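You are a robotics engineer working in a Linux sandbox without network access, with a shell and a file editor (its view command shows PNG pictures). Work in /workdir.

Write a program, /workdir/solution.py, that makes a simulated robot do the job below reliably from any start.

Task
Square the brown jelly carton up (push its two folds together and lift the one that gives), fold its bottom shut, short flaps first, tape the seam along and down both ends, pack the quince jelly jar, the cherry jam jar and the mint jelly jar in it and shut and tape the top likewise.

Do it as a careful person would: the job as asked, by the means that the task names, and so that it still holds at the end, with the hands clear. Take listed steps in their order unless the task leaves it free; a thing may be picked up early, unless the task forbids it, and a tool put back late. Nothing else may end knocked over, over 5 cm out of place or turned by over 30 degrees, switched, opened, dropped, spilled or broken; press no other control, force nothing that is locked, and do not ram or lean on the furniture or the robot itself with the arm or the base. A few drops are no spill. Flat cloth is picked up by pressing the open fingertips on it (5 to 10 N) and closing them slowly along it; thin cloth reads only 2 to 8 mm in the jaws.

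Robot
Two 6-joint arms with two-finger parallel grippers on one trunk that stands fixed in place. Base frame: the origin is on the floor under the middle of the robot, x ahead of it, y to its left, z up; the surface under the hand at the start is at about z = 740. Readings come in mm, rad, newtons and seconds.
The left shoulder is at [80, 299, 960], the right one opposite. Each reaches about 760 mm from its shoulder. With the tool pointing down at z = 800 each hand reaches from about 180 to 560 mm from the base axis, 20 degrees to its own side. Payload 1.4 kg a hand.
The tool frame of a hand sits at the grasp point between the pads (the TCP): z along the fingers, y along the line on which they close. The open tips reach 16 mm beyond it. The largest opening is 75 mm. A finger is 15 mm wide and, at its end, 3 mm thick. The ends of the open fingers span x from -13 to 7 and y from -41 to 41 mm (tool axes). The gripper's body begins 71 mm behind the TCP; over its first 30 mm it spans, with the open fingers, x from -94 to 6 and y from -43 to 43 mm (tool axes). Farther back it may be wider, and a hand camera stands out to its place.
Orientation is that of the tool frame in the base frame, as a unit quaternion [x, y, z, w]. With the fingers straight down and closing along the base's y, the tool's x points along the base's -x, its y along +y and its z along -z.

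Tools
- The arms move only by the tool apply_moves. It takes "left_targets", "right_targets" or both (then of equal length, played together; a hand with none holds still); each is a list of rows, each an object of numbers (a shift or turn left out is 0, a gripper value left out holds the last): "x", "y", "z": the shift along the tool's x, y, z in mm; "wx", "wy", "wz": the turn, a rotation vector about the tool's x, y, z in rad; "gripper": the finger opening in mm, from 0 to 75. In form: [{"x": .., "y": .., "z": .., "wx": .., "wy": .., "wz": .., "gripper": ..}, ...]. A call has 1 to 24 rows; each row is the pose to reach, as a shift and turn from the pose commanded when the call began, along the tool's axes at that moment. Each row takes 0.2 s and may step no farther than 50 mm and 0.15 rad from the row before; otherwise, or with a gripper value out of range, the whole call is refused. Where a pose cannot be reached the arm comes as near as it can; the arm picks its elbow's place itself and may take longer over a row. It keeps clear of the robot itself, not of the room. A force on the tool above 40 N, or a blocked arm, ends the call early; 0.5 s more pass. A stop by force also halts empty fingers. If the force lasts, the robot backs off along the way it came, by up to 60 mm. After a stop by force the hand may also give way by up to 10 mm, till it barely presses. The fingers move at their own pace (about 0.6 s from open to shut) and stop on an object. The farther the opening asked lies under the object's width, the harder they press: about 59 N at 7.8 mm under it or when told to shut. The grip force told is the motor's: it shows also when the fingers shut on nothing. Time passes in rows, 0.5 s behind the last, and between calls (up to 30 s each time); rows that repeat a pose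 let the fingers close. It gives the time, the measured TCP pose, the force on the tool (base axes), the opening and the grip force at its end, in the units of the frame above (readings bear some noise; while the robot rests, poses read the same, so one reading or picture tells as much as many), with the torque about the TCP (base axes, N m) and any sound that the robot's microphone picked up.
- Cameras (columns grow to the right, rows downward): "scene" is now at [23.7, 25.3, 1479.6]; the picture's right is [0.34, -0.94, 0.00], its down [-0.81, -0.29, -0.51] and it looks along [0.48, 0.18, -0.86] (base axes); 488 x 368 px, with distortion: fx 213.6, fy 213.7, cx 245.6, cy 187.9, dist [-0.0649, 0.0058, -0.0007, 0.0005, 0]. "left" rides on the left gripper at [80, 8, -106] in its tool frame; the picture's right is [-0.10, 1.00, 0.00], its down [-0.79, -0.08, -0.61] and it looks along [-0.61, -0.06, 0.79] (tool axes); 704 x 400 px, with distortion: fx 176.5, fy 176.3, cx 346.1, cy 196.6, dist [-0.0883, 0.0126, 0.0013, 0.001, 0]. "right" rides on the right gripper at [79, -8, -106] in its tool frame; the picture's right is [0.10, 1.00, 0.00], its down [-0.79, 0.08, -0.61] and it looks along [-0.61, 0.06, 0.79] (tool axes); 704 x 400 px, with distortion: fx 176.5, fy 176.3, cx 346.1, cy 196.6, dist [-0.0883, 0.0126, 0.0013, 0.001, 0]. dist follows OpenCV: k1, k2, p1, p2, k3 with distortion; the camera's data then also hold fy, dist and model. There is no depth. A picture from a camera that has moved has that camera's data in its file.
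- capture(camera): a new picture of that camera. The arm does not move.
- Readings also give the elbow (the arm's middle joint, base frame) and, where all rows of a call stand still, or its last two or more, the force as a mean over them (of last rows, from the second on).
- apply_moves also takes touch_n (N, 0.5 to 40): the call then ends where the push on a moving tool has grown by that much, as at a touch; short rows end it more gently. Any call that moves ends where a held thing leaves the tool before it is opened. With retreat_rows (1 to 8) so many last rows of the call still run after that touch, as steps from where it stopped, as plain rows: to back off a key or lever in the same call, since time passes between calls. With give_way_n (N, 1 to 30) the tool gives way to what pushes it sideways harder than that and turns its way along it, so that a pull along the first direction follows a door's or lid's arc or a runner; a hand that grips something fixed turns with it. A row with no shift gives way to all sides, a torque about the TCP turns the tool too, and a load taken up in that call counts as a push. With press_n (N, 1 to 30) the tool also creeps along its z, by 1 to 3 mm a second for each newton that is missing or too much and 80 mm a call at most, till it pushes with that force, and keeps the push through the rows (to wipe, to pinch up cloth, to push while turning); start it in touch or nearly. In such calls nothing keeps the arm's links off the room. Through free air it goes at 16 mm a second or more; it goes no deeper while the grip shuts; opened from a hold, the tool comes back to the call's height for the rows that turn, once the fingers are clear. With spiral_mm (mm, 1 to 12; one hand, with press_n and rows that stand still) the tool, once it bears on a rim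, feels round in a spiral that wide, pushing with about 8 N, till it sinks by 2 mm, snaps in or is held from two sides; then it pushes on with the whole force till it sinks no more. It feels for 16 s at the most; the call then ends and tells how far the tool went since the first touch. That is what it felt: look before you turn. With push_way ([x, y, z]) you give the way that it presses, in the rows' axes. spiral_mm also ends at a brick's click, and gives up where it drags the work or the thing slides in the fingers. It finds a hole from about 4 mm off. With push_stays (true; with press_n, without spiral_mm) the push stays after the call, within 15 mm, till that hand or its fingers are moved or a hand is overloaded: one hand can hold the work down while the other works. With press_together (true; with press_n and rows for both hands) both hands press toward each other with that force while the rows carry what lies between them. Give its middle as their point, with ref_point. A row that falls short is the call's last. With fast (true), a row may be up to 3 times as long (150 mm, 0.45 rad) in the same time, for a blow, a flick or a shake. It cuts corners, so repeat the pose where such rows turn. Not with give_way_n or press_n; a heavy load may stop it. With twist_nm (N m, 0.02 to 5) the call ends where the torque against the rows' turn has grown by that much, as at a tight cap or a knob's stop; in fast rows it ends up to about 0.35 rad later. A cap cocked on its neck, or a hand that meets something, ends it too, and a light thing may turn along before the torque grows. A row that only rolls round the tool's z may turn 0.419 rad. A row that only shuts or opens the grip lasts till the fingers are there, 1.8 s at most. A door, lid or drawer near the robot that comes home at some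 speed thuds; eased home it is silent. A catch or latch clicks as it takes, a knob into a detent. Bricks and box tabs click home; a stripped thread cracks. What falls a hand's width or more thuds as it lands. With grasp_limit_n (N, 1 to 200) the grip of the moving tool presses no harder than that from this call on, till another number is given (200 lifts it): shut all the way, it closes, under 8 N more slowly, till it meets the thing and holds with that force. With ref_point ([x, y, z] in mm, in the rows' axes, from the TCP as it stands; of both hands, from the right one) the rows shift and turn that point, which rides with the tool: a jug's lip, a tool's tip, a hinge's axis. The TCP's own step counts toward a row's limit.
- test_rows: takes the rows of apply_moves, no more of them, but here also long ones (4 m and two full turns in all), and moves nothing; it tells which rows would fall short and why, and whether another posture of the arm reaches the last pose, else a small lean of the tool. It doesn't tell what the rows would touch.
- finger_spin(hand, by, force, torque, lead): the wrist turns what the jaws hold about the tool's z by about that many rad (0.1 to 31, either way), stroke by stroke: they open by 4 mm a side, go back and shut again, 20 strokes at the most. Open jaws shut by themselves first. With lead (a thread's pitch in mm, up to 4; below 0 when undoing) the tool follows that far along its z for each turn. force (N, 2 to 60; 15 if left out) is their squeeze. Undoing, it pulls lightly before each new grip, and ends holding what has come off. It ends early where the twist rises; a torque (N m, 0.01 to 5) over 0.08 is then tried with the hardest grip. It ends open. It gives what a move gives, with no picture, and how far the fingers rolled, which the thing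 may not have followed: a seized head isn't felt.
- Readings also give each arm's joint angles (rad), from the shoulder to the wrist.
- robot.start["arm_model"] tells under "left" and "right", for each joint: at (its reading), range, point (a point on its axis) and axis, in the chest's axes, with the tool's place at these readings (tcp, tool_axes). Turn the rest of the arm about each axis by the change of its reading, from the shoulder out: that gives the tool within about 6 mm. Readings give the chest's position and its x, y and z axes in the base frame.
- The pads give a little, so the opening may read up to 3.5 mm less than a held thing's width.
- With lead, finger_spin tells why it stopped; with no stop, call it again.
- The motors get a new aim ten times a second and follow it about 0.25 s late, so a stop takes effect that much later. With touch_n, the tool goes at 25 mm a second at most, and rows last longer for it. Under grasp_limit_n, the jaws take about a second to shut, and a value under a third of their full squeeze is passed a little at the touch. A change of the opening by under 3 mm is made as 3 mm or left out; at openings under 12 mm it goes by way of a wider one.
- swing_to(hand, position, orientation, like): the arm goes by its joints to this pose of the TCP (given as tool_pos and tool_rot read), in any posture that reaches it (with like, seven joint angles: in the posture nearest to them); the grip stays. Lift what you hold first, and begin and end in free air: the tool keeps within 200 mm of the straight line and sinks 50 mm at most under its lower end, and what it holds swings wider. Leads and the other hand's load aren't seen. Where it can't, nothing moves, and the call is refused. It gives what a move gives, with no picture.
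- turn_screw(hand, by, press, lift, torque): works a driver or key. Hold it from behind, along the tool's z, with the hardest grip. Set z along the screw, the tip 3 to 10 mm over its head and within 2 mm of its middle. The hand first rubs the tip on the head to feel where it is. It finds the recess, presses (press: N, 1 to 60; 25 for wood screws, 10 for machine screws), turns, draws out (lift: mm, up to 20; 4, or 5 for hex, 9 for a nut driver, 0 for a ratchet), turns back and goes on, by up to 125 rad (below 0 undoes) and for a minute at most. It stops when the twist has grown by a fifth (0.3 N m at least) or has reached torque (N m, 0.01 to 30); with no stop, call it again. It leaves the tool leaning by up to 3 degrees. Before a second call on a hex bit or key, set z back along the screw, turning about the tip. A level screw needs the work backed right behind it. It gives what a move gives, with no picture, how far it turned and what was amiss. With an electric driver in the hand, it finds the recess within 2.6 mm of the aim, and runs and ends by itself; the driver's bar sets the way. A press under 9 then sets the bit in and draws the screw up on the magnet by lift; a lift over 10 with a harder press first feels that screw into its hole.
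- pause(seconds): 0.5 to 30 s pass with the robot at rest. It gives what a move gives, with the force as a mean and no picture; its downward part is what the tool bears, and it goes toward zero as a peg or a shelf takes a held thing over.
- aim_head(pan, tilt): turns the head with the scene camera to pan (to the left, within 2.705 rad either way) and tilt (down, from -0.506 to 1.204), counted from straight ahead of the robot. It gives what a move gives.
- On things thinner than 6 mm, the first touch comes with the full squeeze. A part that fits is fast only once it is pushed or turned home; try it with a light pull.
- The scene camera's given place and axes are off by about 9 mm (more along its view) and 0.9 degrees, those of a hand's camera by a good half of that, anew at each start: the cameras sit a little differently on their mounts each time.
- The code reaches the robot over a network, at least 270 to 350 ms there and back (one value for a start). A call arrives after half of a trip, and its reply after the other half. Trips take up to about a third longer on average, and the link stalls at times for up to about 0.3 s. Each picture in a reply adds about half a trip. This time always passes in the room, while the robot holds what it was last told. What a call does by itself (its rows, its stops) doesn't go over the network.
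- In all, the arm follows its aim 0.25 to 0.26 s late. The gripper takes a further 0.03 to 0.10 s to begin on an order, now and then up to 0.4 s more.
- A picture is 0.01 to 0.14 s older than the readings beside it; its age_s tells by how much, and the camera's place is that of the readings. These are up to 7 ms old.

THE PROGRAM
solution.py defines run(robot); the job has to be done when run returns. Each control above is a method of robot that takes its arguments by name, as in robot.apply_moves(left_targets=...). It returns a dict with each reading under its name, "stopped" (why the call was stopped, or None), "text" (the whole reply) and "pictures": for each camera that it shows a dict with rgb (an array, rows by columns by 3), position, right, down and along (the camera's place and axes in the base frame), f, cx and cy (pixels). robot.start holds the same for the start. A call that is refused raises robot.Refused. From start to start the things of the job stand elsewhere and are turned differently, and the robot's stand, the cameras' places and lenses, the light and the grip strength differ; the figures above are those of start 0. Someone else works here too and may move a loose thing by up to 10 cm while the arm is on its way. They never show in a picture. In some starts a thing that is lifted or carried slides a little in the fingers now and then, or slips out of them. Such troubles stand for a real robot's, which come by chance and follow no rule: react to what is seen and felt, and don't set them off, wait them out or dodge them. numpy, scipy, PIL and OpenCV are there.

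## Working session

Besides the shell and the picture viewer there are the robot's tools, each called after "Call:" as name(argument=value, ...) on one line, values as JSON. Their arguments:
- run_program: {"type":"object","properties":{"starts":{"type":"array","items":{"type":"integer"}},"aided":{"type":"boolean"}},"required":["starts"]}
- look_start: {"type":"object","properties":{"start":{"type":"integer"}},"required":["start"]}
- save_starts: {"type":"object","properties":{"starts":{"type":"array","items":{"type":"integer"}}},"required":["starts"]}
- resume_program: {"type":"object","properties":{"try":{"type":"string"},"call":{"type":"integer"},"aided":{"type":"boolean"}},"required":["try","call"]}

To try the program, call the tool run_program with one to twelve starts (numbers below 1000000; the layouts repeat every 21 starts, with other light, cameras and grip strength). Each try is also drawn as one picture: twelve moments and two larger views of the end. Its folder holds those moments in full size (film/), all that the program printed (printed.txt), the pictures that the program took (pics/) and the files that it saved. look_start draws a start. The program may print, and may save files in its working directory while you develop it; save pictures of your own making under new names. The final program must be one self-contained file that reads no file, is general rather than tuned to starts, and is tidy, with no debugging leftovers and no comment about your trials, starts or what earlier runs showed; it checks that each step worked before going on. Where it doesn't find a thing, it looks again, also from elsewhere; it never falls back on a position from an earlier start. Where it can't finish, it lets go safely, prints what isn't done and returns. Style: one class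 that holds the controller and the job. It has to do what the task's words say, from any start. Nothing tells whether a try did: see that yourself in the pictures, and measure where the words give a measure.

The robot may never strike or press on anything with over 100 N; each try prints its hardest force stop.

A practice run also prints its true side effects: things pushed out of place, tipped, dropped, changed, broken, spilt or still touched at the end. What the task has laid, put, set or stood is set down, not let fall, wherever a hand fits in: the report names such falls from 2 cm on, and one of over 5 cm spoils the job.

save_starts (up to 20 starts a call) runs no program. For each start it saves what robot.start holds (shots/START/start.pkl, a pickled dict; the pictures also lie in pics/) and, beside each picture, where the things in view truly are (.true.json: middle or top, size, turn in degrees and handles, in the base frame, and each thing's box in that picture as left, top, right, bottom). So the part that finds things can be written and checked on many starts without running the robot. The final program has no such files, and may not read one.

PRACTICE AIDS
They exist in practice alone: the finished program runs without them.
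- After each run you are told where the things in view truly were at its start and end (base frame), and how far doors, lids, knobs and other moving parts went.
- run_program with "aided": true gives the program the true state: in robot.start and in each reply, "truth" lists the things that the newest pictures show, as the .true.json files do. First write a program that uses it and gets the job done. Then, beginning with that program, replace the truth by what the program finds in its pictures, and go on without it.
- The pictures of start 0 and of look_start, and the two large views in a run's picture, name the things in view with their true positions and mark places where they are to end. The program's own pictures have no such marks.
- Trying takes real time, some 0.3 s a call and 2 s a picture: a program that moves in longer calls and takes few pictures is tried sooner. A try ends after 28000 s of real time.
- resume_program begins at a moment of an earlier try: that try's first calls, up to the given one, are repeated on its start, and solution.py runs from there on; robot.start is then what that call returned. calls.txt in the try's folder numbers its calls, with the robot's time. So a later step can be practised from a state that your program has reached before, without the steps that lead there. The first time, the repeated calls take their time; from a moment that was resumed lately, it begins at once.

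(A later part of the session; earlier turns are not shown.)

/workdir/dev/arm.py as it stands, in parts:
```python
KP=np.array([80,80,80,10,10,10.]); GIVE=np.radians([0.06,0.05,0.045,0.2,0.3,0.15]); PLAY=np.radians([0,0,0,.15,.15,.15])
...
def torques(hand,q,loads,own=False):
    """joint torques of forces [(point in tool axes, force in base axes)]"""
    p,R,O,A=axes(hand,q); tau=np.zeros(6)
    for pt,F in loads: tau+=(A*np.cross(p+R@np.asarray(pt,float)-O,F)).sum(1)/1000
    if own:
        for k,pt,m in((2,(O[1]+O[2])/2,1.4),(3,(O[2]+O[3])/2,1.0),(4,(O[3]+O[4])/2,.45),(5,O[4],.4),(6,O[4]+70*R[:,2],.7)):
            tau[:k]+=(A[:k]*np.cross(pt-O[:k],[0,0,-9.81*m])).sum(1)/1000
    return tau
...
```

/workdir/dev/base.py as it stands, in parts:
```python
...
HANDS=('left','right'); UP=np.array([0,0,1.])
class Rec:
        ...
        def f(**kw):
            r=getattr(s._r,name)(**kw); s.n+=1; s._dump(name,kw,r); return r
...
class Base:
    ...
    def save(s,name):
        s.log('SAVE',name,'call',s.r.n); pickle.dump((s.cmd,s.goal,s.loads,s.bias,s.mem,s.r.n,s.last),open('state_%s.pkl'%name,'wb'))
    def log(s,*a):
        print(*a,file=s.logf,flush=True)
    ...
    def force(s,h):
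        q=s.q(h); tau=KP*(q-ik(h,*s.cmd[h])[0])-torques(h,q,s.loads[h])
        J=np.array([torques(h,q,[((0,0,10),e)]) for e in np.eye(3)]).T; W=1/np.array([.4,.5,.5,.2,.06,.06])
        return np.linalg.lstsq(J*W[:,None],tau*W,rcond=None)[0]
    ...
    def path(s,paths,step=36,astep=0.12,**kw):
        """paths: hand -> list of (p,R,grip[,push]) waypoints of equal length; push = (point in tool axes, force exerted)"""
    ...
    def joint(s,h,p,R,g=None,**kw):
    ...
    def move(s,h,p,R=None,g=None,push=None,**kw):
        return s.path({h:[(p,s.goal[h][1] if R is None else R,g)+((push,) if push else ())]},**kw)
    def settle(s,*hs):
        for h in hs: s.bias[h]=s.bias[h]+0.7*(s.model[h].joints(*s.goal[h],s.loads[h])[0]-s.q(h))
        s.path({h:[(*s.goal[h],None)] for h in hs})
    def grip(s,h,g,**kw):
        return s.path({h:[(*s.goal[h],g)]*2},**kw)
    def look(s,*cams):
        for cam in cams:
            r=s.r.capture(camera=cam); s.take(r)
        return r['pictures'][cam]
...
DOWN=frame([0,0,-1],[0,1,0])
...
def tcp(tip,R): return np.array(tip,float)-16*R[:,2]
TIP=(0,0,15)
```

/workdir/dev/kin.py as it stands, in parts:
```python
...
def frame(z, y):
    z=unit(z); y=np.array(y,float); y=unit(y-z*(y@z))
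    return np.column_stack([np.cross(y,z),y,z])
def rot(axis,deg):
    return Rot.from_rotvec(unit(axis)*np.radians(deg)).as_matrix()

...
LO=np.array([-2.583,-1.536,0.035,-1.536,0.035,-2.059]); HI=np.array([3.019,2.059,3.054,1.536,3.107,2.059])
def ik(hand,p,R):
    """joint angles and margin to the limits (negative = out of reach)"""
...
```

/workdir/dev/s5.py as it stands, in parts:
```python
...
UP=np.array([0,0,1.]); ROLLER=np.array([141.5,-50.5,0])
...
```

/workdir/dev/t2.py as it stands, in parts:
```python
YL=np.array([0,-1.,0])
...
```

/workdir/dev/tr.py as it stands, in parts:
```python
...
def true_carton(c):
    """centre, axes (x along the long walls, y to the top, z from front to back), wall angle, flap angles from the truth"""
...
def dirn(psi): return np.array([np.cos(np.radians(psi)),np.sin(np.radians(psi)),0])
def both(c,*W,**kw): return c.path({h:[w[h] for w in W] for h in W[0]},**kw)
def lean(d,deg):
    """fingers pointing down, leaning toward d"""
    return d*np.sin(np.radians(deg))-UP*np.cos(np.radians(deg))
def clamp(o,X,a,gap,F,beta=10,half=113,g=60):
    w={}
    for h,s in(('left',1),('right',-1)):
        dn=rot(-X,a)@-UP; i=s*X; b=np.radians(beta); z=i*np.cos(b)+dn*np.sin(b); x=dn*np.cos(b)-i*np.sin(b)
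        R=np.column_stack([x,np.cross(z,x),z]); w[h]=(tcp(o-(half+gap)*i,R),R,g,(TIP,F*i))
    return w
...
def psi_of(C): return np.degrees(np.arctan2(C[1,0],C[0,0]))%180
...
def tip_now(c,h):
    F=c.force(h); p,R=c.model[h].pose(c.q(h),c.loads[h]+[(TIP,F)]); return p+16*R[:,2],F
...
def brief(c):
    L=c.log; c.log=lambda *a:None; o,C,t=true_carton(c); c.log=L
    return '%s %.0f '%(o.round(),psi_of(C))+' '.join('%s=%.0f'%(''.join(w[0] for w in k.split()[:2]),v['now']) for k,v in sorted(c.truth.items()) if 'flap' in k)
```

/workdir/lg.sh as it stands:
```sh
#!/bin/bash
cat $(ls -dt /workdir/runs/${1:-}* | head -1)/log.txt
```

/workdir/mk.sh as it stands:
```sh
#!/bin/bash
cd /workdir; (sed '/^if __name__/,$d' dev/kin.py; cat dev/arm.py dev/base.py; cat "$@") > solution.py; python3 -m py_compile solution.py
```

View /workdir/tmp/m.png

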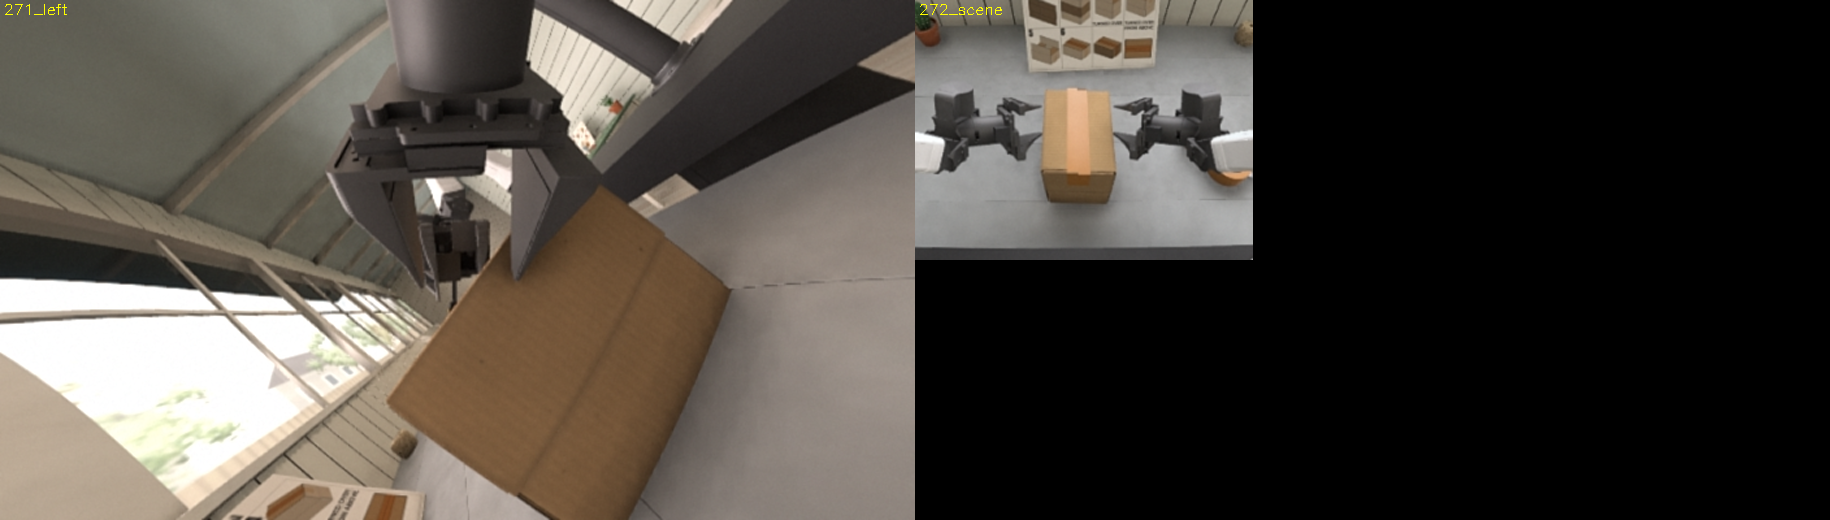

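```bash
cd /workdir; cat > dev/e29.py <<'EOF'
def run(robot):
    c=Base(robot,6,('049','aligned')); c.quiet=True
    L=c.log
    for b,a0,by,g,F in((12,-50,1,60,8),(27,-20,1,60,8),(27,20,-1,60,8),(18,-50,1,30,8)):
        c.log=lambda *a:None; o,C,t=true_carton(c); c.log=L; x=o[0]
        if abs(C[2,1])<.9: break
        L('TEST',b,a0,by,g,F,o.round())
        at=lambda z,a,gap,F,dx=0:clamp(np.array([x+dx,0,z]),YL,a,gap,F,b,78+b/6,g)
        both(c,at(866,a0,30,0)); both(c,at(866,a0,0,0),step=12); both(c,at(866,a0,0,F),at(876,a0,0,F),at(925,a0,0,F),step=15)
        for a in(0,8,20,30,0):
            both(c,at(925,a0+by*a,0,F),step=15); o,C,t=true_carton(c)
            if o[2]<900: break
        else: both(c,at(880,a0,0,F),at(865,a0,0,F),step=12)
        z=c.goal['left'][0][2]
        both(c,at(z,a0,0,0),at(z,a0,30,0),step=12)
EOF
./mk.sh dev/tr.py dev/t2.py dev/e29.py
```

```text
(no output)
```

Call:
resume_program(try="049_start6", call=204, aided=true)

```text
start 6: the program ran to its end; ended at 428 s after 30 calls; force stops 0; side effects: none; picture: runs/051_start6/film.png
truly, at the start (base frame, mm): quince jelly jar middle [517.0, 249.0, 776.0], turned 7.0 degrees; brown jelly carton inside top [435.0, 36.0, 818.0], turned -104.0 degrees; cherry jam jar middle [635.0, -6.0, 776.0], turned -33.0 degrees; mint jelly jar middle [336.0, -267.0, 776.0], turned -78.0 degrees; brown jelly carton back bottom flap middle [356.0, -99.0, 751.0], turned to 0.0 degrees (shut 90.0, open 0.0); brown jelly carton left bottom flap middle [404.0, 80.0, 748.0], turned to 0.0 degrees (shut 90.0, open 0.0); brown jelly carton back wall middle [442.0, -121.0, 751.0], turned to 178.0 degrees (shut 90.0, open 0.0); brown jelly carton front bottom flap middle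 [392.0, 46.0, 742.0], turned to 0.0 degrees (shut 90.0, open 0.0); brown jelly carton left wall middle [487.0, 59.0, 748.0], turned to 2.0 degrees (shut 90.0, open 0.0); brown jelly carton back top flap middle [528.0, -142.0, 751.0], turned to 0.0 degrees (shut 90.0, open 0.0); brown jelly carton left top flap middle [569.0, 38.0, 748.0], turned to 0.0 degrees (shut 90.0, open 0.0); blue tape gun middle [539.0, -406.0, 769.0], turned 10.0 degrees
truly, at the end (base frame, mm): brown jelly carton middle [445.0, -78.0, 866.0], turned 0.0 degrees; brown jelly carton inside top [446.0, -1.0, 911.0], turned 0.0 degrees; cherry jam jar middle [397.0, 558.0, 776.0], turned 8.0 degrees; mint jelly jar middle [273.0, -598.0, 776.0], turned -79.0 degrees; brown jelly carton back wall middle [452.0, 76.0, 866.0], turned to 92.6 degrees (shut 90.0, open 0.0); brown jelly carton front bottom flap middle [445.0, -40.0, 917.0], turned to 90.1 degrees (shut 90.0, open 0.0); brown jelly carton back bottom flap middle [452.0, 37.0, 917.0], turned to 90.1 degrees (shut 90.0, open 0.0); brown jelly carton front top flap middle [445.0, -77.0, 778.0], turned to 1.1 degrees (shut 90.0, open 0.0); brown jelly carton back top flap middle [452.0, 75.0, 778.0], turned to 0.3 degrees (shut 90.0, open 0.0); brown jelly carton left bottom flap middle [375.0, -2.0, 912.0], turned to 91.2 degrees (shut 90.0, open 0.0); brown jelly carton left wall middle [337.0, -1.0, 866.0], turned to 87.4 degrees (shut 90.0, open 0.0); brown jelly carton right wall middle [561.0, -1.0, 866.0], turned to 87.4 degrees (shut 90.0, open 0.0); brown jelly carton left top flap middle [337.0, -1.0, 782.0], turned to -0.0 degrees (shut 90.0, open 0.0); brown jelly carton right top flap middle [561.0, -2.0, 782.0], turned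 to -0.0 degrees (shut 90.0, open 0.0); blue tape gun middle [397.0, -444.0, 769.0], turned 80.0 degrees; carton leaflet middle [861.0, -48.0, 873.0], turned -87.0 degrees
truly, parts that move: brown jelly carton back bottom flap turns from 90 (shut) to 0 (open) degrees: 0 at the start, 0 to 90.4 on the way, 90.1 at the end; brown jelly carton left bottom flap turns from 90 (shut) to 0 (open) degrees: 0 at the start, 0 to 91.4 on the way, 91.2 at the end; brown jelly carton back wall turns from 90 (shut) to 0 (open) degrees: 178 at the start, 92.5 to 178 on the way, 92.6 at the end; brown jelly carton front bottom flap turns from 90 (shut) to 0 (open) degrees: 0 at the start, 0 to 90.2 on the way, 90.1 at the end; brown jelly carton left wall turns from 90 (shut) to 0 (open) degrees: 2 at the start, 2 to 87.5 on the way, 87.4 at the end; brown jelly carton back top flap turns from 90 (shut) to 0 (open) degrees: 0 at the start, 0 to 0.5 on the way, 0.3 at the end; brown jelly carton left top flap turns from 90 (shut) to 0 (open) degrees: 0 at the start, 0 to 0 on the way, -0 at the end; brown jelly carton front top flap turns from 90 (shut) to 0 (open) degrees: 0.7 at the start, 0.7 to 1.4 on the way, 1.1 at the end
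```

```bash
cd /workdir; ./lg.sh | cut -c1-80
```

```text
TEST 12 -50 1 60 8 [432.  -0. 866.]
  CARTON [428.  -1. 919.] X [ 1.   -0.   -0.02] Y [-0.02  0.   -1.  ] open 87.5 
  CARTON [429.  -1. 919.] X [ 0.99  0.01 -0.15] Y [-0.15  0.02 -0.99] open 87.5 
  CARTON [430.  -2. 921.] X [ 0.94  0.02 -0.35] Y [-0.35  0.03 -0.94] open 87.5 
  CARTON [432.  -1. 922.] X [ 0.9   0.01 -0.43] Y [-0.43  0.02 -0.9 ] open 87.5 
  CARTON [440.  -1. 922.] X [0.96 0.01 0.27] Y [ 0.27  0.02 -0.96] open 87.5 bb=
TEST 27 -20 1 60 8 [448.   1. 866.]
  CARTON [448.  -1. 866.] X [ 1. -0.  0.] Y [ 0. -0. -1.] open 87.5 bb=90 bt=0 f
TEST 27 20 -1 60 8 [448.  -1. 866.]
  CARTON [449.  -1. 866.] X [1. 0. 0.] Y [ 0. -0. -1.] open 87.5 bb=90 bt=0 fb=9
TEST 18 -50 1 30 8 [449.  -1. 866.]
  CARTON [446.  -1. 919.] X [ 1.   -0.01 -0.02] Y [-0.02 -0.   -1.  ] open 87.5 
  CARTON [446.  -1. 918.] X [ 0.99 -0.01 -0.15] Y [-0.15  0.   -0.99] open 87.4 
  CARTON [447.  -1. 924.] X [ 0.94 -0.01 -0.34] Y [-0.34  0.01 -0.94] open 87.4 
  CARTON [447.  -1. 924.] X [ 0.86 -0.   -0.5 ] Y [-0.5   0.01 -0.86] open 87.4 
  CARTON [448.  -2. 925.] X [ 1.    0.01 -0.02] Y [-0.02  0.01 -1.  ] open 87.4 
```

```bash
cd /workdir; cat > dev/e29.py <<'EOF'
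def run(robot):
    c=Base(robot,6,('048','gundown')); c.quiet=True
    h='left'; tip=np.array([360,300,740.]); Y=np.array([0,1.,0])
    def R_(b,s=0): return rot([0,1,0],b)@rot([1,0,0],s)@DOWN
    first=True
    for b,s,g in((-50,0,0),(-30,0,0),(-15,0,0),(0,0,0),(12,0,0),(20,0,0),(28,0,0),(36,0,0),(28,0,40),(12,0,40),(-30,0,40),(0,25,0),(0,25,40)):
        R=R_(b,s); low=max(R[2,0]*7,R[2,0]*-7,key=lambda v:-v); dz=-low+abs(R[2,1])*g/2
        w=lambda y,z,F:(tcp(tip+y*Y+(z+dz)*UP,R),R,g,(TIP,-F*UP))
        if first: c.joint(h,*w(0,40,0)[:3]); first=False
        c.path({h:[w(0,15,0)]}); c.path({h:[w(0,3,0),w(0,0,0),w(0,0,3),w(0,0,10),w(50,0,10)]},step=10); p1,F1=tip_now(c,h)
        c.path({h:[w(-50,0,10)]},step=15); p2,F2=tip_now(c,h)
        c.log(b,s,g,'slid %.0f'%(p1-p2)[1],F1.round(1),F2.round(1),'mu %.2f'%((F2[1]-F1[1])/(F1[2]+F2[2])))
        y=p2[1]-tip[1]; c.path({h:[w(y,0,0),w(y,15,0)]})
    w=lambda y:(tcp(tip+y*Y+30*UP,R),R,g)
    c.path({h:[w(0),w(50)]},step=10); F1=c.force(h); c.path({h:[w(-50)]},step=15); c.log('air',F1,c.force(h))
EOF
./mk.sh dev/tr.py dev/t2.py dev/e29.py
```

```text
(no output)
```

Call:
resume_program(try="048_start6", call=199, aided=false)

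```text
start 6: the program ran to its end; ended at 480 s after 55 calls; force stops 0; side effects: none; picture: runs/052_start6/film.png
truly, at the start (base frame, mm): quince jelly jar middle [517.0, 249.0, 776.0], turned 7.0 degrees; brown jelly carton inside top [435.0, 36.0, 818.0], turned -104.0 degrees; cherry jam jar middle [635.0, -6.0, 776.0], turned -33.0 degrees; mint jelly jar middle [336.0, -267.0, 776.0], turned -78.0 degrees; brown jelly carton back bottom flap middle [356.0, -99.0, 751.0], turned to 0.0 degrees (shut 90.0, open 0.0); brown jelly carton left bottom flap middle [404.0, 80.0, 748.0], turned to 0.0 degrees (shut 90.0, open 0.0); brown jelly carton back wall middle [442.0, -121.0, 751.0], turned to 178.0 degrees (shut 90.0, open 0.0); brown jelly carton front bottom flap middle [392.0, 46.0, 742.0], turned to 0.0 degrees (shut 90.0, open 0.0); brown jelly carton left wall middle [487.0, 59.0, 748.0], turned to 2.0 degrees (shut 90.0, open 0.0); brown jelly carton back top flap middle [528.0, -142.0, 751.0], turned to 0.0 degrees (shut 90.0, open 0.0); brown jelly carton left top flap middle [569.0, 38.0, 748.0], turned to 0.0 degrees (shut 90.0, open 0.0); blue tape gun middle [539.0, -406.0, 769.0], turned 10.0 degrees
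truly, at the end (base frame, mm): brown jelly carton middle [398.0, -65.0, 866.0], turned -26.0 degrees; quince jelly jar middle [300.0, 559.0, 776.0], turned 7.0 degrees; brown jelly carton inside top [432.0, 4.0, 911.0], turned -26.0 degrees; cherry jam jar middle [397.0, 558.0, 776.0], turned 8.0 degrees; mint jelly jar middle [273.0, -598.0, 776.0], turned -79.0 degrees; brown jelly carton left top flap middle [334.0, 52.0, 782.0], turned to -0.0 degrees (shut 90.0, open 0.0); brown jelly carton back top flap middle [471.0, 70.0, 778.0], turned to 0.5 degrees (shut 90.0, open 0.0); brown jelly carton left wall middle [334.0, 52.0, 866.0], turned to 87.5 degrees (shut 90.0, open 0.0); brown jelly carton back wall middle [471.0, 70.0, 866.0], turned to 92.5 degrees (shut 90.0, open 0.0); blue tape gun middle [397.0, -444.0, 769.0], turned 80.0 degrees; brown jelly carton left bottom flap middle [368.0, 34.0, 912.0], turned to 91.4 degrees (shut 90.0, open 0.0); brown jelly carton back bottom flap middle [455.0, 36.0, 917.0], turned to 90.4 degrees (shut 90.0, open 0.0); brown jelly carton front bottom flap middle [415.0, -31.0, 917.0], turned to 90.2 degrees (shut 90.0, open 0.0); brown jelly carton front top flap middle [398.0, -64.0, 778.0], turned to 0.7 degrees (shut 90.0, open 0.0); brown jelly carton right bottom flap middle [501.0, -29.0, 912.0], turned to 92.2 degrees (shut 90.0, open 0.0); brown jelly carton right top flap middle [535.0, -47.0, 782.0], turned to -0.0 degrees (shut 90.0, open 0.0)
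truly, parts that move: brown jelly carton back bottom flap turns from 90 (shut) to 0 (open) degrees: 0 at the start, 0 to 90.4 on the way, 90.4 at the end; brown jelly carton left bottom flap turns from 90 (shut) to 0 (open) degrees: 0 at the start, 0 to 91.4 on the way, 91.4 at the end; brown jelly carton back wall turns from 90 (shut) to 0 (open) degrees: 178 at the start, 92.5 to 178 on the way, 92.5 at the end; brown jelly carton front bottom flap turns from 90 (shut) to 0 (open) degrees: 0 at the start, 0 to 90.2 on the way, 90.2 at the end; brown jelly carton left wall turns from 90 (shut) to 0 (open) degrees: 2 at the start, 2 to 87.5 on the way, 87.5 at the end; brown jelly carton back top flap turns from 90 (shut) to 0 (open) degrees: 0 at the start, 0 to 0.5 on the way, 0.5 at the end; brown jelly carton left top flap turns from 90 (shut) to 0 (open) degrees: 0 at the start, 0 to 0 on the way, -0 at the end; brown jelly carton front top flap turns from 90 (shut) to 0 (open) degrees: 0.7 at the start, 0.7 to 0.7 on the way, 0.7 at the end
```

```bash
cd /workdir; ./lg.sh | cut -c1-120
```

```text
-50 0 0 slid 15 [ 1.8 -8.1  8.7] [ 1.3  7.7 10.1] mu 0.84
-30 0 0 slid 14 [ 1.  -7.4  8.4] [1.9 8.  7.6] mu 0.96
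-15 0 0 slid 12 [ 0.9 -8.2  7.5] [1.1 7.7 7.9] mu 1.04
0 0 0 slid 15 [ 0.3 -8.   8.7] [0.8 7.1 8.8] mu 0.86
12 0 0 slid 11 [ 0.3 -7.6  9.2] [0.6 7.3 9.1] mu 0.82
20 0 0 slid 12 [ 0.2 -7.5  9.8] [0.6 7.3 9.6] mu 0.77
28 0 0 slid 13 [ 0.1 -7.5  9.7] [0.3 7.3 9.8] mu 0.76
36 0 0 slid 12 [ 0.1 -8.1  9.7] [0.4 7.4 9.9] mu 0.79
28 0 40 slid 12 [ 0.6 -7.6 11.1] [ 0.8  7.  10.8] mu 0.66
12 0 40 slid 8 [ 0.3 -8.  10.9] [ 0.8  7.1 10.5] mu 0.71
-30 0 40 slid 4 [-0.7 -8.4 13.3] [-0.6  7.3 13.3] mu 0.59
0 25 0 slid 26 [ -1.1 -10.5  17.8] [0.8 5.8 7. ] mu 0.66
0 25 40 slid 26 [ -1.  -10.2  15. ] [0.9 5.6 7.5] mu 0.70
air [ 0.03374764  0.38214259 -1.15134369] [ 0.02674727 -0.01498826  0.68825314]
```

```bash
cd /workdir; cat > dev/e29.py <<'EOF'
def run(robot):
    c=Base(robot,6,('049','aligned')); c.quiet=True
    L=c.log
    for b,a0,g,F in((27,-20,60,8),(27,-20,30,8),(27,-20,0,8),(18,-20,60,8),(35,-20,30,8),(27,-20,60,16)):
        c.log=lambda *a:None; o,C,t=true_carton(c); c.log=L; x=o[0]
        L('TEST',b,a0,g,F,o.round())
        at=lambda z,a,gap,F,dx=0:clamp(np.array([x+dx,0,z]),YL,a,gap,F,b,78+b/6,g)
        both(c,at(860,a0,20,0)); both(c,at(860,a0,0,0),at(860,a0,0,F),step=12)
        for z in(868,876,890):
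            both(c,at(z,a0,0,F),step=15); c.log=lambda *a:None; o,C,t=true_carton(c); c.log=L; L('  ',z,o.round(),C[:,0].round(2),C[:,1].round(2),[(p.round(),f.round(1)) for p,f in(tip_now(c,h) for h in HANDS)])
        if b==27 and g==60 and F==8: c.look('left')
        if o[2]>880: both(c,at(860,a0,0,F),step=12)
        z=c.goal['left'][0][2]
        both(c,at(z,a0,0,0),at(z,a0,20,0),step=12)
EOF
./mk.sh dev/tr.py dev/t2.py dev/e29.py
```

```text
(no output)
```

Call:
resume_program(try="049_start6", call=204, aided=true)

```text
start 6: the program ran to its end; ended at 424 s after 38 calls; force stops 0; side effects: none; picture: runs/053_start6/film.png
truly, at the start (base frame, mm): quince jelly jar middle [517.0, 249.0, 776.0], turned 7.0 degrees; brown jelly carton inside top [435.0, 36.0, 818.0], turned -104.0 degrees; cherry jam jar middle [635.0, -6.0, 776.0], turned -33.0 degrees; mint jelly jar middle [336.0, -267.0, 776.0], turned -78.0 degrees; brown jelly carton back bottom flap middle [356.0, -99.0, 751.0], turned to 0.0 degrees (shut 90.0, open 0.0); brown jelly carton left bottom flap middle [404.0, 80.0, 748.0], turned to 0.0 degrees (shut 90.0, open 0.0); brown jelly carton back wall middle [442.0, -121.0, 751.0], turned to 178.0 degrees (shut 90.0, open 0.0); brown jelly carton front bottom flap middle [392.0, 46.0, 742.0], turned to 0.0 degrees (shut 90.0, open 0.0); brown jelly carton left wall middle [487.0, 59.0, 748.0], turned to 2.0 degrees (shut 90.0, open 0.0); brown jelly carton back top flap middle [528.0, -142.0, 751.0], turned to 0.0 degrees (shut 90.0, open 0.0); brown jelly carton left top flap middle [569.0, 38.0, 748.0], turned to 0.0 degrees (shut 90.0, open 0.0); blue tape gun middle [539.0, -406.0, 769.0], turned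 10.0 degrees
truly, at the end (base frame, mm): brown jelly carton middle [429.0, -77.0, 866.0], turned 0.0 degrees; quince jelly jar middle [300.0, 559.0, 776.0], turned 7.0 degrees; brown jelly carton inside top [429.0, -1.0, 911.0], turned 0.0 degrees; cherry jam jar middle [397.0, 558.0, 776.0], turned 8.0 degrees; brown jelly carton back wall middle [436.0, 76.0, 866.0], turned to 92.6 degrees (shut 90.0, open 0.0); brown jelly carton front bottom flap middle [429.0, -39.0, 917.0], turned to 90.1 degrees (shut 90.0, open 0.0); brown jelly carton back bottom flap middle [436.0, 38.0, 917.0], turned to 90.1 degrees (shut 90.0, open 0.0); brown jelly carton back top flap middle [436.0, 76.0, 778.0], turned to 0.4 degrees (shut 90.0, open 0.0); brown jelly carton front top flap middle [429.0, -77.0, 778.0], turned to 0.9 degrees (shut 90.0, open 0.0); brown jelly carton left bottom flap middle [359.0, -2.0, 912.0], turned to 91.3 degrees (shut 90.0, open 0.0); brown jelly carton left wall middle [321.0, 0.0, 866.0], turned to 87.4 degrees (shut 90.0, open 0.0); brown jelly carton right wall middle [544.0, -1.0, 866.0], turned to 87.4 degrees (shut 90.0, open 0.0); brown jelly carton left top flap middle [321.0, 0.0, 782.0], turned to -0.0 degrees (shut 90.0, open 0.0); brown jelly carton right top flap middle [544.0, -2.0, 782.0], turned to -0.0 degrees (shut 90.0, open 0.0); blue tape gun middle [397.0, -444.0, 769.0], turned 80.0 degrees; carton leaflet middle [861.0, -48.0, 873.0], turned -87.0 degrees
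truly, parts that move: brown jelly carton back bottom flap turns from 90 (shut) to 0 (open) degrees: 0 at the start, 0 to 90.3 on the way, 90.1 at the end; brown jelly carton left bottom flap turns from 90 (shut) to 0 (open) degrees: 0 at the start, 0 to 91.4 on the way, 91.3 at the end; brown jelly carton back wall turns from 90 (shut) to 0 (open) degrees: 178 at the start, 92.5 to 178 on the way, 92.6 at the end; brown jelly carton front bottom flap turns from 90 (shut) to 0 (open) degrees: 0 at the start, 0 to 90.2 on the way, 90.1 at the end; brown jelly carton left wall turns from 90 (shut) to 0 (open) degrees: 2 at the start, 2 to 87.5 on the way, 87.4 at the end; brown jelly carton back top flap turns from 90 (shut) to 0 (open) degrees: 0 at the start, 0 to 0.4 on the way, 0.4 at the end; brown jelly carton left top flap turns from 90 (shut) to 0 (open) degrees: 0 at the start, 0 to 0 on the way, -0 at the end; brown jelly carton front top flap turns from 90 (shut) to 0 (open) degrees: 0.7 at the start, 0.7 to 0.9 on the way, 0.9 at the end
```

```bash
cd /workdir; ./lg.sh | sed 's/array//g' | cut -c1-200 ; ./v.py L 1 1.5 '*left'
```

```text
TEST 27 -20 60 8 [432.  -1. 866.]
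   868 [432.  -0. 866.] [ 1.   -0.01  0.  ] [ 0. -0. -1.] [(([432.,  81., 866.]), ([-0.4,  7.3, -0.1])), (([431., -80., 868.]), ([-0.9, -7.7, -0.2]))]
   876 [432.  -0. 866.] [ 1.   -0.01  0.  ] [ 0. -0. -1.] [(([432.,  81., 875.]), ([-0.1,  7.1, -0.3])), (([430., -80., 874.]), ([-0.9, -7.4, -0.7]))]
   890 [432.  -0. 866.] [ 1. -0.  0.] [ 0. -0. -1.] [(([432.,  81., 888.]), ([-0.3,  7.3, -0.2])), (([430., -80., 888.]), ([-0.7, -7.2, -0.6]))]
TEST 27 -20 30 8 [432.  -0. 866.]
   868 [432.  -0. 866.] [ 1.   -0.01  0.  ] [ 0.  0. -1.] [(([432.,  80., 867.]), ([-0.4,  7.4,  0.1])), (([430., -80., 865.]), ([-0.5, -7. , -0.8]))]
   876 [432.  -0. 866.] [ 1.   -0.01  0.  ] [ 0.  0. -1.] [(([431.,  81., 876.]), ([-0.5,  7.6,  0.2])), (([430., -81., 873.]), ([-0.8, -7.4, -0.8]))]
   890 [432.  -1. 866.] [ 1. -0.  0.] [ 0. -0. -1.] [(([431.,  81., 889.]), ([-0.4,  7.4,  0.1])), (([430., -81., 888.]), ([-0.9, -7.5, -0.6]))]
TEST 27 -20 0 8 [432.  -0. 866.]
   868 [432.  -0. 866.] [ 1.   -0.01  0.  ] [ 0.  0. -1.] [(([432.,  81., 868.]), ([-0.3,  7.5,  0.5])), (([430., -80., 865.]), ([-0.3, -6.6, -0.8]))]
   876 [432.  -0. 866.] [ 1.   -0.01  0.  ] [ 0.  0. -1.] [(([431.,  81., 875.]), ([-0.4,  7.4,  0.2])), (([429., -80., 873.]), ([-0.4, -6.9, -0.7]))]
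   890 [432.  -0. 866.] [ 1.   -0.01  0.  ] [ 0.  0. -1.] [(([431.,  81., 890.]), ([-0.6,  7.8,  0.5])), (([430., -80., 887.]), ([-0.4, -6.8, -0.6]))]
TEST 18 -20 60 8 [432.  -0. 866.]
   868 [430.  -1. 867.] [ 1. -0. -0.] [-0.  0. -1.] [(([430.,  79., 865.]), ([-0.8,  7.5, -0.6])), (([432., -79., 866.]), ([-0.6, -7.3, -0.5]))]
   876 [429.  -1. 875.] [ 1. -0. -0.] [-0.  0. -1.] [(([428.,  79., 873.]), ([-0.9,  7.7, -0.7])), (([431., -80., 874.]), ([-0.6, -7.5, -0.3]))]
   890 [429.  -1. 889.] [ 1.   -0.   -0.01] [-0.01  0.   -1.  ] [(([428.,  79., 886.]), ([-1.1,  7.9, -0.6])), (([431., -80., 888.]), ([-0.7, -7.6, -0.4]))]
TEST 35 -20 30 8 [432.  -1. 866.]
   868 [432.  -0. 866.] [ 1.   -0.01  0.  ] [ 0.  0. -1.] [(([432.,  81., 866.]), ([ 0.4,  6.5, -0.7])), (([430., -82., 866.]), ([-0.5, -7.2, -0.7]))]
   876 [432.  -1. 866.] [ 1.   -0.01  0.  ] [ 0.  0. -1.] [(([432.,  81., 874.]), ([ 0.3,  6.5, -0.8])), (([430., -82., 873.]), ([-0.6, -7.1, -0.7]))]
   890 [432.  -1. 866.] [ 1.   -0.01  0.  ] [ 0. -0. -1.] [(([432.,  81., 889.]), ([ 0.1,  7. , -0.2])), (([431., -82., 887.]), ([-0.2, -6.9, -0.9]))]
TEST 27 -20 60 16 [432.  -1. 866.]
   868 [432.  -1. 867.] [ 1. -0.  0.] [ 0.  0. -1.] [(([432.,  80., 869.]), ([-0.7, 16. , -0.2])), (([430., -80., 866.]), ([ -0.5, -15.3,  -0.5]))]
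   876 [432.  -1. 866.] [ 1. -0.  0.] [ 0. -0. -1.] [(([433.,  80., 876.]), ([-0.4, 15.7, -0.2])), (([430., -80., 874.]), ([ -0.5, -15.3,  -0.5]))]
   890 [432.  -1. 866.] [ 1. -0.  0.] [ 0. -0. -1.] [(([433.,  80., 889.]), ([-0.1, 15.1, -0.5])), (([430., -80., 888.]), ([ -0.8, -15.6,  -0.5]))]
/workdir/runs/053_start6 1 (600, 1056, 3)
```

View /workdir/tmp/m.png

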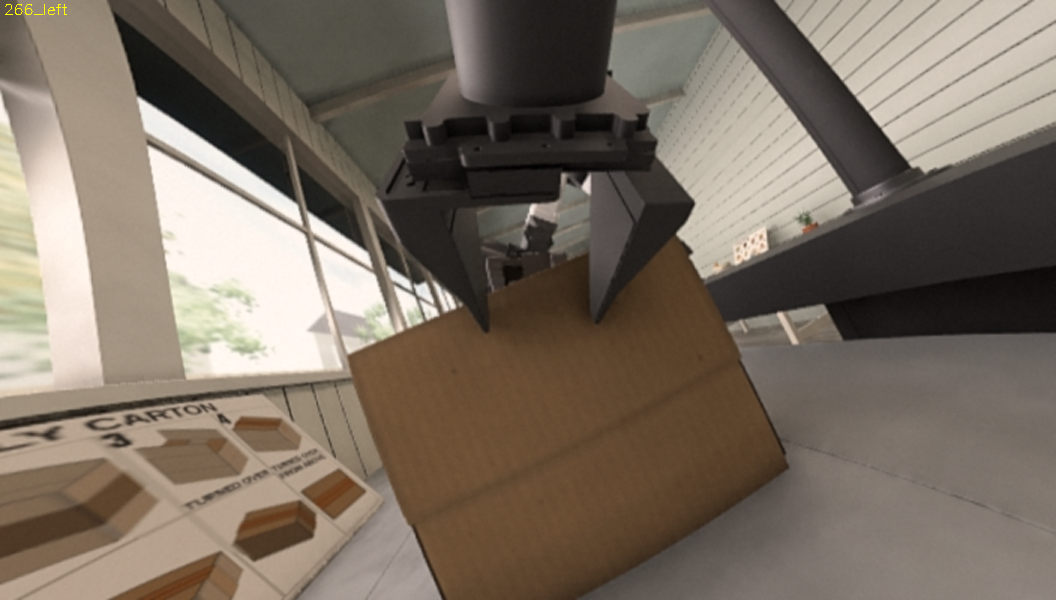

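```bash
cd /workdir; cat > tmp/a.py <<'EOF'
import sys; sys.path.insert(0,'/workdir'); from solution import *
np.set_printoptions(precision=2,suppress=True)
def mg(h,w):
    q,m=ik(h,*w[:2]); 
    q2=q-torques(h,q,[(w[3][0],-w[3][1])])/KP
    M=np.minimum(np.minimum(q-LO,HI-q),np.minimum(q2-LO,HI-q2)); 
    return min(m,M.min()),M.argmin()+1
def scan(name,half,X0,z0,zt,X1,z1):
  res=[]
  for bm in(13,16,20):
   for x0 in X0:
    for x1 in X1:
     for a0 in range(-70,71,5):
      by=90 if a0<0 else -90
      if abs(a0)<25: continue
      B=lambda a:min(bm,np.degrees(np.arcsin(min(1,.225/np.cos(np.radians(a))))))
      P=[(x0,z0,a0,20,0),(x0,z0,a0,0,8),(x0,zt,a0,0,8)]+[(x0+(x1-x0)*k,zt,a0+by*k,0,8) for k in np.linspace(0,1,7)[1:]]+[(x1,z1,a0+by,0,8),(x1,z1,a0+by,20,0)]
      m=min(mg('left',clamp(np.array([x,dy,z]),YL,a,gap,F,B(a),half,40)['left']) for x,z,a,gap,F in P for dy in(-6,6))
      low=999
      for x,z,a,gap,F in (P[0],P[-1]):
            p,R=clamp(np.array([x,0,z]),YL,a,gap,F,B(a),half,60)['left'][:2]
            low=min(low,min((p+R@v)[2]-r for v,r in(((85,0,-112),22),((-94,43,-71),0),((-94,-43,-71),0),((6,43,-71),0),((6,-43,-71),0),((-44,0,-166),50)))-740)
      res.append((round(m[0],2),m[1],bm,a0,x0,x1,round(low)))
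  print(name)
  for sg in(-1,1): print('  ',[tuple(map(float,r)) for r in sorted([r for r in res if r[3]*sg>0 and r[6]>8],reverse=True)[:5]])
scan('stand',114,(400,440),818,905,(370,400,440),866)
scan('t1',80,(434,),866,925,(370,400,434,470),853)
scan('t2',80,(400,440,480),853,885,(350,380,420),806)
EOF
time python3 tmp/a.py
```

```text
stand
   [(0.13, 5.0, 20.0, -55.0, 440.0, 370.0, 35.0), (0.13, 5.0, 20.0, -55.0, 400.0, 370.0, 35.0), (0.13, 5.0, 20.0, -60.0, 440.0, 400.0, 38.0), (0.13, 5.0, 20.0, -60.0, 440.0, 370.0, 38.0), (0.13, 5.0, 16.0, -55.0, 440.0, 370.0, 29.0)]
   [(0.13, 5.0, 20.0, 35.0, 400.0, 440.0, 18.0), (0.13, 5.0, 20.0, 35.0, 400.0, 400.0, 18.0), (0.13, 5.0, 20.0, 35.0, 400.0, 370.0, 18.0), (0.13, 5.0, 20.0, 30.0, 440.0, 440.0, 14.0), (0.13, 5.0, 20.0, 30.0, 440.0, 400.0, 14.0)]
t1
   [(0.14, 5.0, 20.0, -65.0, 434.0, 370.0, 45.0), (0.14, 5.0, 16.0, -65.0, 434.0, 370.0, 45.0), (0.13, 5.0, 20.0, -45.0, 434.0, 400.0, 63.0), (0.13, 5.0, 20.0, -45.0, 434.0, 370.0, 63.0), (0.13, 5.0, 20.0, -50.0, 434.0, 434.0, 58.0)]
   [(0.13, 5.0, 20.0, 40.0, 434.0, 470.0, 68.0), (0.13, 5.0, 20.0, 40.0, 434.0, 434.0, 68.0), (0.13, 5.0, 20.0, 40.0, 434.0, 400.0, 68.0), (0.13, 5.0, 20.0, 40.0, 434.0, 370.0, 68.0), (0.13, 5.0, 20.0, 35.0, 434.0, 470.0, 66.0)]
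t2
   [(0.13, 5.0, 20.0, -40.0, 480.0, 380.0, 21.0), (0.13, 5.0, 20.0, -40.0, 480.0, 350.0, 21.0), (0.13, 5.0, 20.0, -40.0, 440.0, 380.0, 21.0), (0.13, 5.0, 20.0, -40.0, 440.0, 350.0, 21.0), (0.13, 5.0, 20.0, -40.0, 400.0, 380.0, 21.0)]
   [(0.13, 5.0, 20.0, 45.0, 400.0, 420.0, 16.0), (0.13, 5.0, 20.0, 45.0, 400.0, 380.0, 16.0), (0.13, 5.0, 20.0, 40.0, 440.0, 420.0, 21.0), (0.13, 5.0, 20.0, 40.0, 400.0, 420.0, 21.0), (0.12, 5.0, 16.0, 40.0, 440.0, 420.0, 14.0)]
real	0m10.564s
user	0m10.039s
sys	0m0.093s
```

```bash
cd /workdir; cat > dev/t2.py <<'EOF'
YL=np.array([0,-1.,0])
def BETA(a): return min(18,np.degrees(np.arcsin(min(1,.225/abs(np.cos(np.radians(a)))))))
def tip_over(c,x0,z0,zt,x1,z1,half=80,a0=-50,F=8,by=90,g=40):
    at=lambda x,z,a,gap,F:clamp(np.array([x,0,z]),YL,a,gap,F,BETA(a),half,g)
    both(c,at(x0,z0,a0,22,0)); both(c,at(x0,z0,a0,0,0),at(x0,z0,a0,0,F),step=12); true_carton(c)
    both(c,at(x0,z0+10,a0,0,F),at(x0,zt,a0,0,F),*[at(x0+(x1-x0)*k,zt,a0+by*k,0,F) for k in np.linspace(0,1,16)[1:]],at(x1,z1+15,a0+by,0,F),step=15); true_carton(c)
    both(c,at(x1,z1-2,a0+by,0,F),step=4); true_carton(c)
    both(c,at(x1,z1,a0+by,0,0),at(x1,z1,a0+by,22,0),step=12); 
    both(c,*[at(x1,z1+60*k,a0+by*(1-k),22+15*np.sin(k*np.pi),0) for k in np.linspace(0,1,6)[1:]])
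    return true_carton(c)
def jar_R(az,th):
    """camera toward az, fingers leaning toward the camera's side by th"""
    d=dirn(az); z=lean(d,th); return frame(z,np.cross(z,d))
PARK={'left':np.array([280,480,1000.]),'right':np.array([280,-480,1000.])}
EOF
cat > dev/e28.py <<'EOF'
def run(robot):
    c=Base(robot,6,('049','aligned')); c.quiet=True
    o,C,t=true_carton(c)
    o,C,t=tip_over(c,o[0],866,925,420,853); c.look('scene'); c.save('half')
    o,C,t=tip_over(c,o[0]-14,853,885,345,806,a0=-42)
    for h in HANDS: c.joint(h,PARK[h],DOWN,75)
    c.look('scene'); true_carton(c); c.log([(k,v['centre']) for k,v in c.truth.items() if 'jar' in k or 'gun' in k]); c.save('flipped')
EOF
./mk.sh dev/tr.py dev/t2.py dev/e28.py
```

```text
(no output)
```

Call:
resume_program(try="049_start6", call=204, aided=true)

```text
start 6: the program ran to its end; ended at 421 s after 16 calls; force stops 0; side effects: none; picture: runs/054_start6/film.png
truly, at the start (base frame, mm): quince jelly jar middle [517.0, 249.0, 776.0], turned 7.0 degrees; brown jelly carton inside top [435.0, 36.0, 818.0], turned -104.0 degrees; cherry jam jar middle [635.0, -6.0, 776.0], turned -33.0 degrees; mint jelly jar middle [336.0, -267.0, 776.0], turned -78.0 degrees; brown jelly carton back bottom flap middle [356.0, -99.0, 751.0], turned to 0.0 degrees (shut 90.0, open 0.0); brown jelly carton left bottom flap middle [404.0, 80.0, 748.0], turned to 0.0 degrees (shut 90.0, open 0.0); brown jelly carton back wall middle [442.0, -121.0, 751.0], turned to 178.0 degrees (shut 90.0, open 0.0); brown jelly carton front bottom flap middle [392.0, 46.0, 742.0], turned to 0.0 degrees (shut 90.0, open 0.0); brown jelly carton left wall middle [487.0, 59.0, 748.0], turned to 2.0 degrees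 (shut 90.0, open 0.0); brown jelly carton back top flap middle [528.0, -142.0, 751.0], turned to 0.0 degrees (shut 90.0, open 0.0); brown jelly carton left top flap middle [569.0, 38.0, 748.0], turned to 0.0 degrees (shut 90.0, open 0.0); blue tape gun middle [539.0, -406.0, 769.0], turned 10.0 degrees
truly, at the end (base frame, mm): brown jelly carton middle [347.0, -78.0, 792.0], turned 179.0 degrees; quince jelly jar middle [300.0, 559.0, 776.0], turned 7.0 degrees; brown jelly carton inside top [348.0, -1.0, 748.0], turned 179.0 degrees; cherry jam jar middle [397.0, 558.0, 776.0], turned 8.0 degrees; mint jelly jar middle [273.0, -598.0, 776.0], turned -79.0 degrees; blue tape gun middle [397.0, -444.0, 769.0], turned 80.0 degrees; brown jelly carton back top flap middle [343.0, 76.0, 881.0], turned to 0.4 degrees (shut 90.0, open 0.0); brown jelly carton front top flap middle [347.0, -77.0, 881.0], turned to 0.7 degrees (shut 90.0, open 0.0)
truly, parts that move: brown jelly carton back bottom flap turns from 90 (shut) to 0 (open) degrees: 0 at the start, 0 to 90.3 on the way, 90.2 at the end; brown jelly carton left bottom flap turns from 90 (shut) to 0 (open) degrees: 0 at the start, 0 to 91.4 on the way, 90.1 at the end; brown jelly carton back wall turns from 90 (shut) to 0 (open) degrees: 178 at the start, 92.5 to 178 on the way, 92.5 at the end; brown jelly carton front bottom flap turns from 90 (shut) to 0 (open) degrees: 0 at the start, 0 to 90.2 on the way, 90.1 at the end; brown jelly carton left wall turns from 90 (shut) to 0 (open) degrees: 2 at the start, 2 to 87.5 on the way, 87.5 at the end; brown jelly carton back top flap turns from 90 (shut) to 0 (open) degrees: 0 at the start, 0 to 0.4 on the way, 0.4 at the end; brown jelly carton left top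 flap turns from 90 (shut) to 0 (open) degrees: 0 at the start, 0 to 0 on the way, -0 at the end; brown jelly carton front top flap turns from 90 (shut) to 0 (open) degrees: 0.7 at the start, 0.7 to 0.7 on the way, 0.7 at the end
```

```bash
cd /workdir; ./lg.sh | sed 's/array//g' | cut -c1-200 ; ./v.py L 2 1.3 '*scene'
```

```text
  CARTON [432.  -1. 866.] X [ 1. -0.  0.] Y [ 0. -0. -1.] open 87.5 bb=90 bt=0 fb=90 ft=1 lb=91 lt=-0 rt=-0
  CARTON [432.  -0. 866.] X [ 1.   -0.01  0.  ] Y [ 0.  0. -1.] open 87.5 bb=90 bt=0 fb=90 ft=1 lb=91 lt=-0 rt=-0
  CARTON [420.  -1. 870.] X [ 0.01  0.01 -1.  ] Y [-1.    0.02 -0.01] open 87.5 bb=90 bt=0 fb=90 ft=1 lb=90 lt=-0 rt=-0
  CARTON [420.  -1. 856.] X [ 0.01  0.02 -1.  ] Y [-1.    0.02 -0.01] open 87.5 bb=90 bt=0 fb=90 ft=1 lb=90 lt=-0 rt=1
  CARTON [420.  -0. 854.] X [ 0.    0.05 -1.  ] Y [-1.    0.03 -0.  ] open 87.5 bb=90 bt=0 fb=90 ft=1 lb=90 lt=-0 rt=1
SAVE half call 211
  CARTON [420.  -0. 855.] X [ 0.    0.04 -1.  ] Y [-1.   -0.02 -0.  ] open 87.5 bb=90 bt=0 fb=90 ft=1 lt=-0 rt=1
  CARTON [346.  -1. 810.] X [-1.    0.03 -0.  ] Y [-0.   -0.01  1.  ] open 87.5 bb=90 bt=0 fb=90 ft=1 lt=-0 rt=1
  CARTON [345.  -1. 793.] X [-1.    0.03  0.  ] Y [-0.   -0.01  1.  ] open 87.5 bb=90 bt=0 fb=90 ft=1 lt=-0 rt=1
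  CARTON [345.  -1. 792.] X [-1.    0.02 -0.  ] Y [0. 0. 1.] open 87.5 bb=90 bt=0 fb=90 ft=1 lt=-0 rt=1
  CARTON [345.  -2. 792.] X [-1.    0.02 -0.  ] Y [-0.  0.  1.] open 87.5 bt=0 ft=1
[('quince jelly jar', [300.0, 559.0, 776.0]), ('cherry jam jar', [397.0, 558.0, 776.0]), ('mint jelly jar', [273.0, -598.0, 776.0]), ('blue tape gun', [397.0, -444.0, 769.0])]
SAVE flipped call 220
/workdir/runs/054_start6 2 (478, 1268, 3)
```

View /workdir/tmp/m.png

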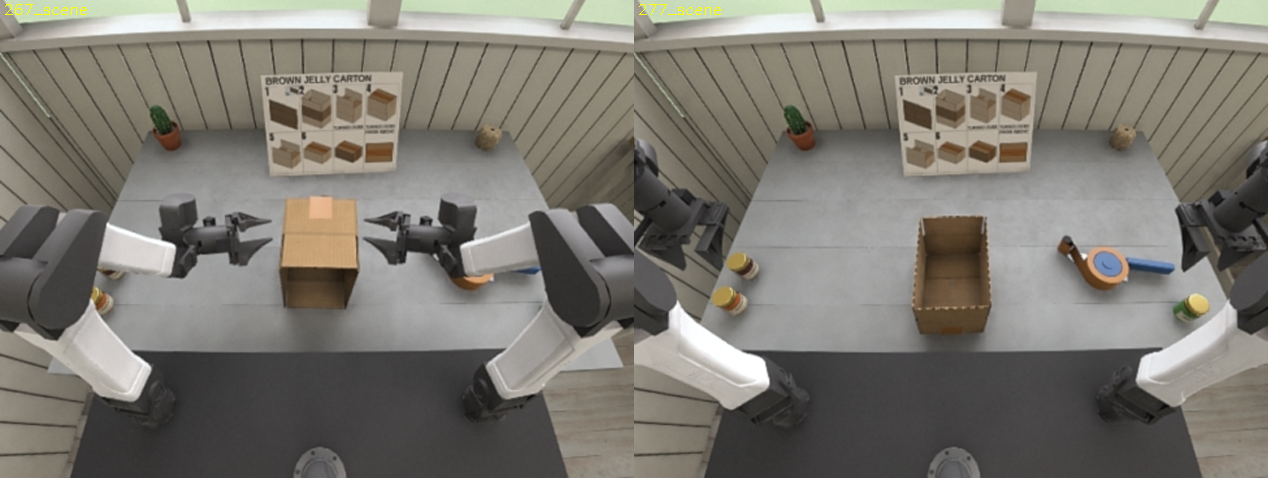

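```bash
cd /workdir; cat >> dev/t2.py <<'EOF'
def pack(c,h,jar,o,d,x,y,th):
    i=np.cross(UP,d); s=1 if h=='left' else -1; psi=np.degrees(np.arctan2(d[1],d[0]))
    v=np.array([60,300*s])-jar[:2]; az=np.degrees(np.arctan2(v[1],v[0])); R=jar_R(az,th); p=np.array([jar[0],jar[1],808.])
    c.joint(h,p+70*UP,R,75); c.move(h,p,step=25); c.grip(h,0,grasp_limit_n=35); c.log('grip',c.last[h+'_grip_width'])
    c.loads[h]=[((0,0,35),np.array([0,0,-2.5]))]
    c.move(h,p+70*UP); c.log('F',c.force(h))
    w=lambda x,z,th:(np.array([o[0],o[1],z])+x*d+y*i,jar_R(psi,th),None)
    c.joint(h,p+195*UP,jar_R(az,-18)); c.joint(h,*w(10,1003,-18)[:2])
    c.path({h:[w(15,940,-5),w(x,900,th)]},step=25); c.settle(h)
    c.path({h:[w(x,825,th)]},step=20); c.log(brief(c)); c.look('scene'); c.loads[h]=[]; c.path({h:[w(x,814,th)]},step=6); c.grip(h,64,grasp_limit_n=200)
    c.path({h:[w(x,880,th),w(10,960,-12),w(10,1000,-18)]},step=30); c.bias[h]=np.zeros(6)
    c.log(brief(c),[(k[:4],v['centre']) for k,v in c.truth.items() if 'jar' in k])
    c.joint(h,PARK[h],DOWN,75)
EOF
cat > dev/e30.py <<'EOF'
def run(robot):
    c=Base(robot,6,('054','flipped')); c.quiet=False
    o,C,t=true_carton(c); d=dirn(179)
    for h,jar,x,y,th in(('left',[397,558],-2,-23,0),('right',[273,-598],35,23,6),('left',[300,559],72,-23,10)):
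        pack(c,h,np.array(jar),o,d,x,y,th); c.look('scene'); o,C,t=true_carton(c); d=dirn(psi_of(C)); d*=-np.sign(d[0])
    c.save('packed')
EOF
./mk.sh dev/tr.py dev/t2.py dev/e30.py
```

```text
(no output)
```

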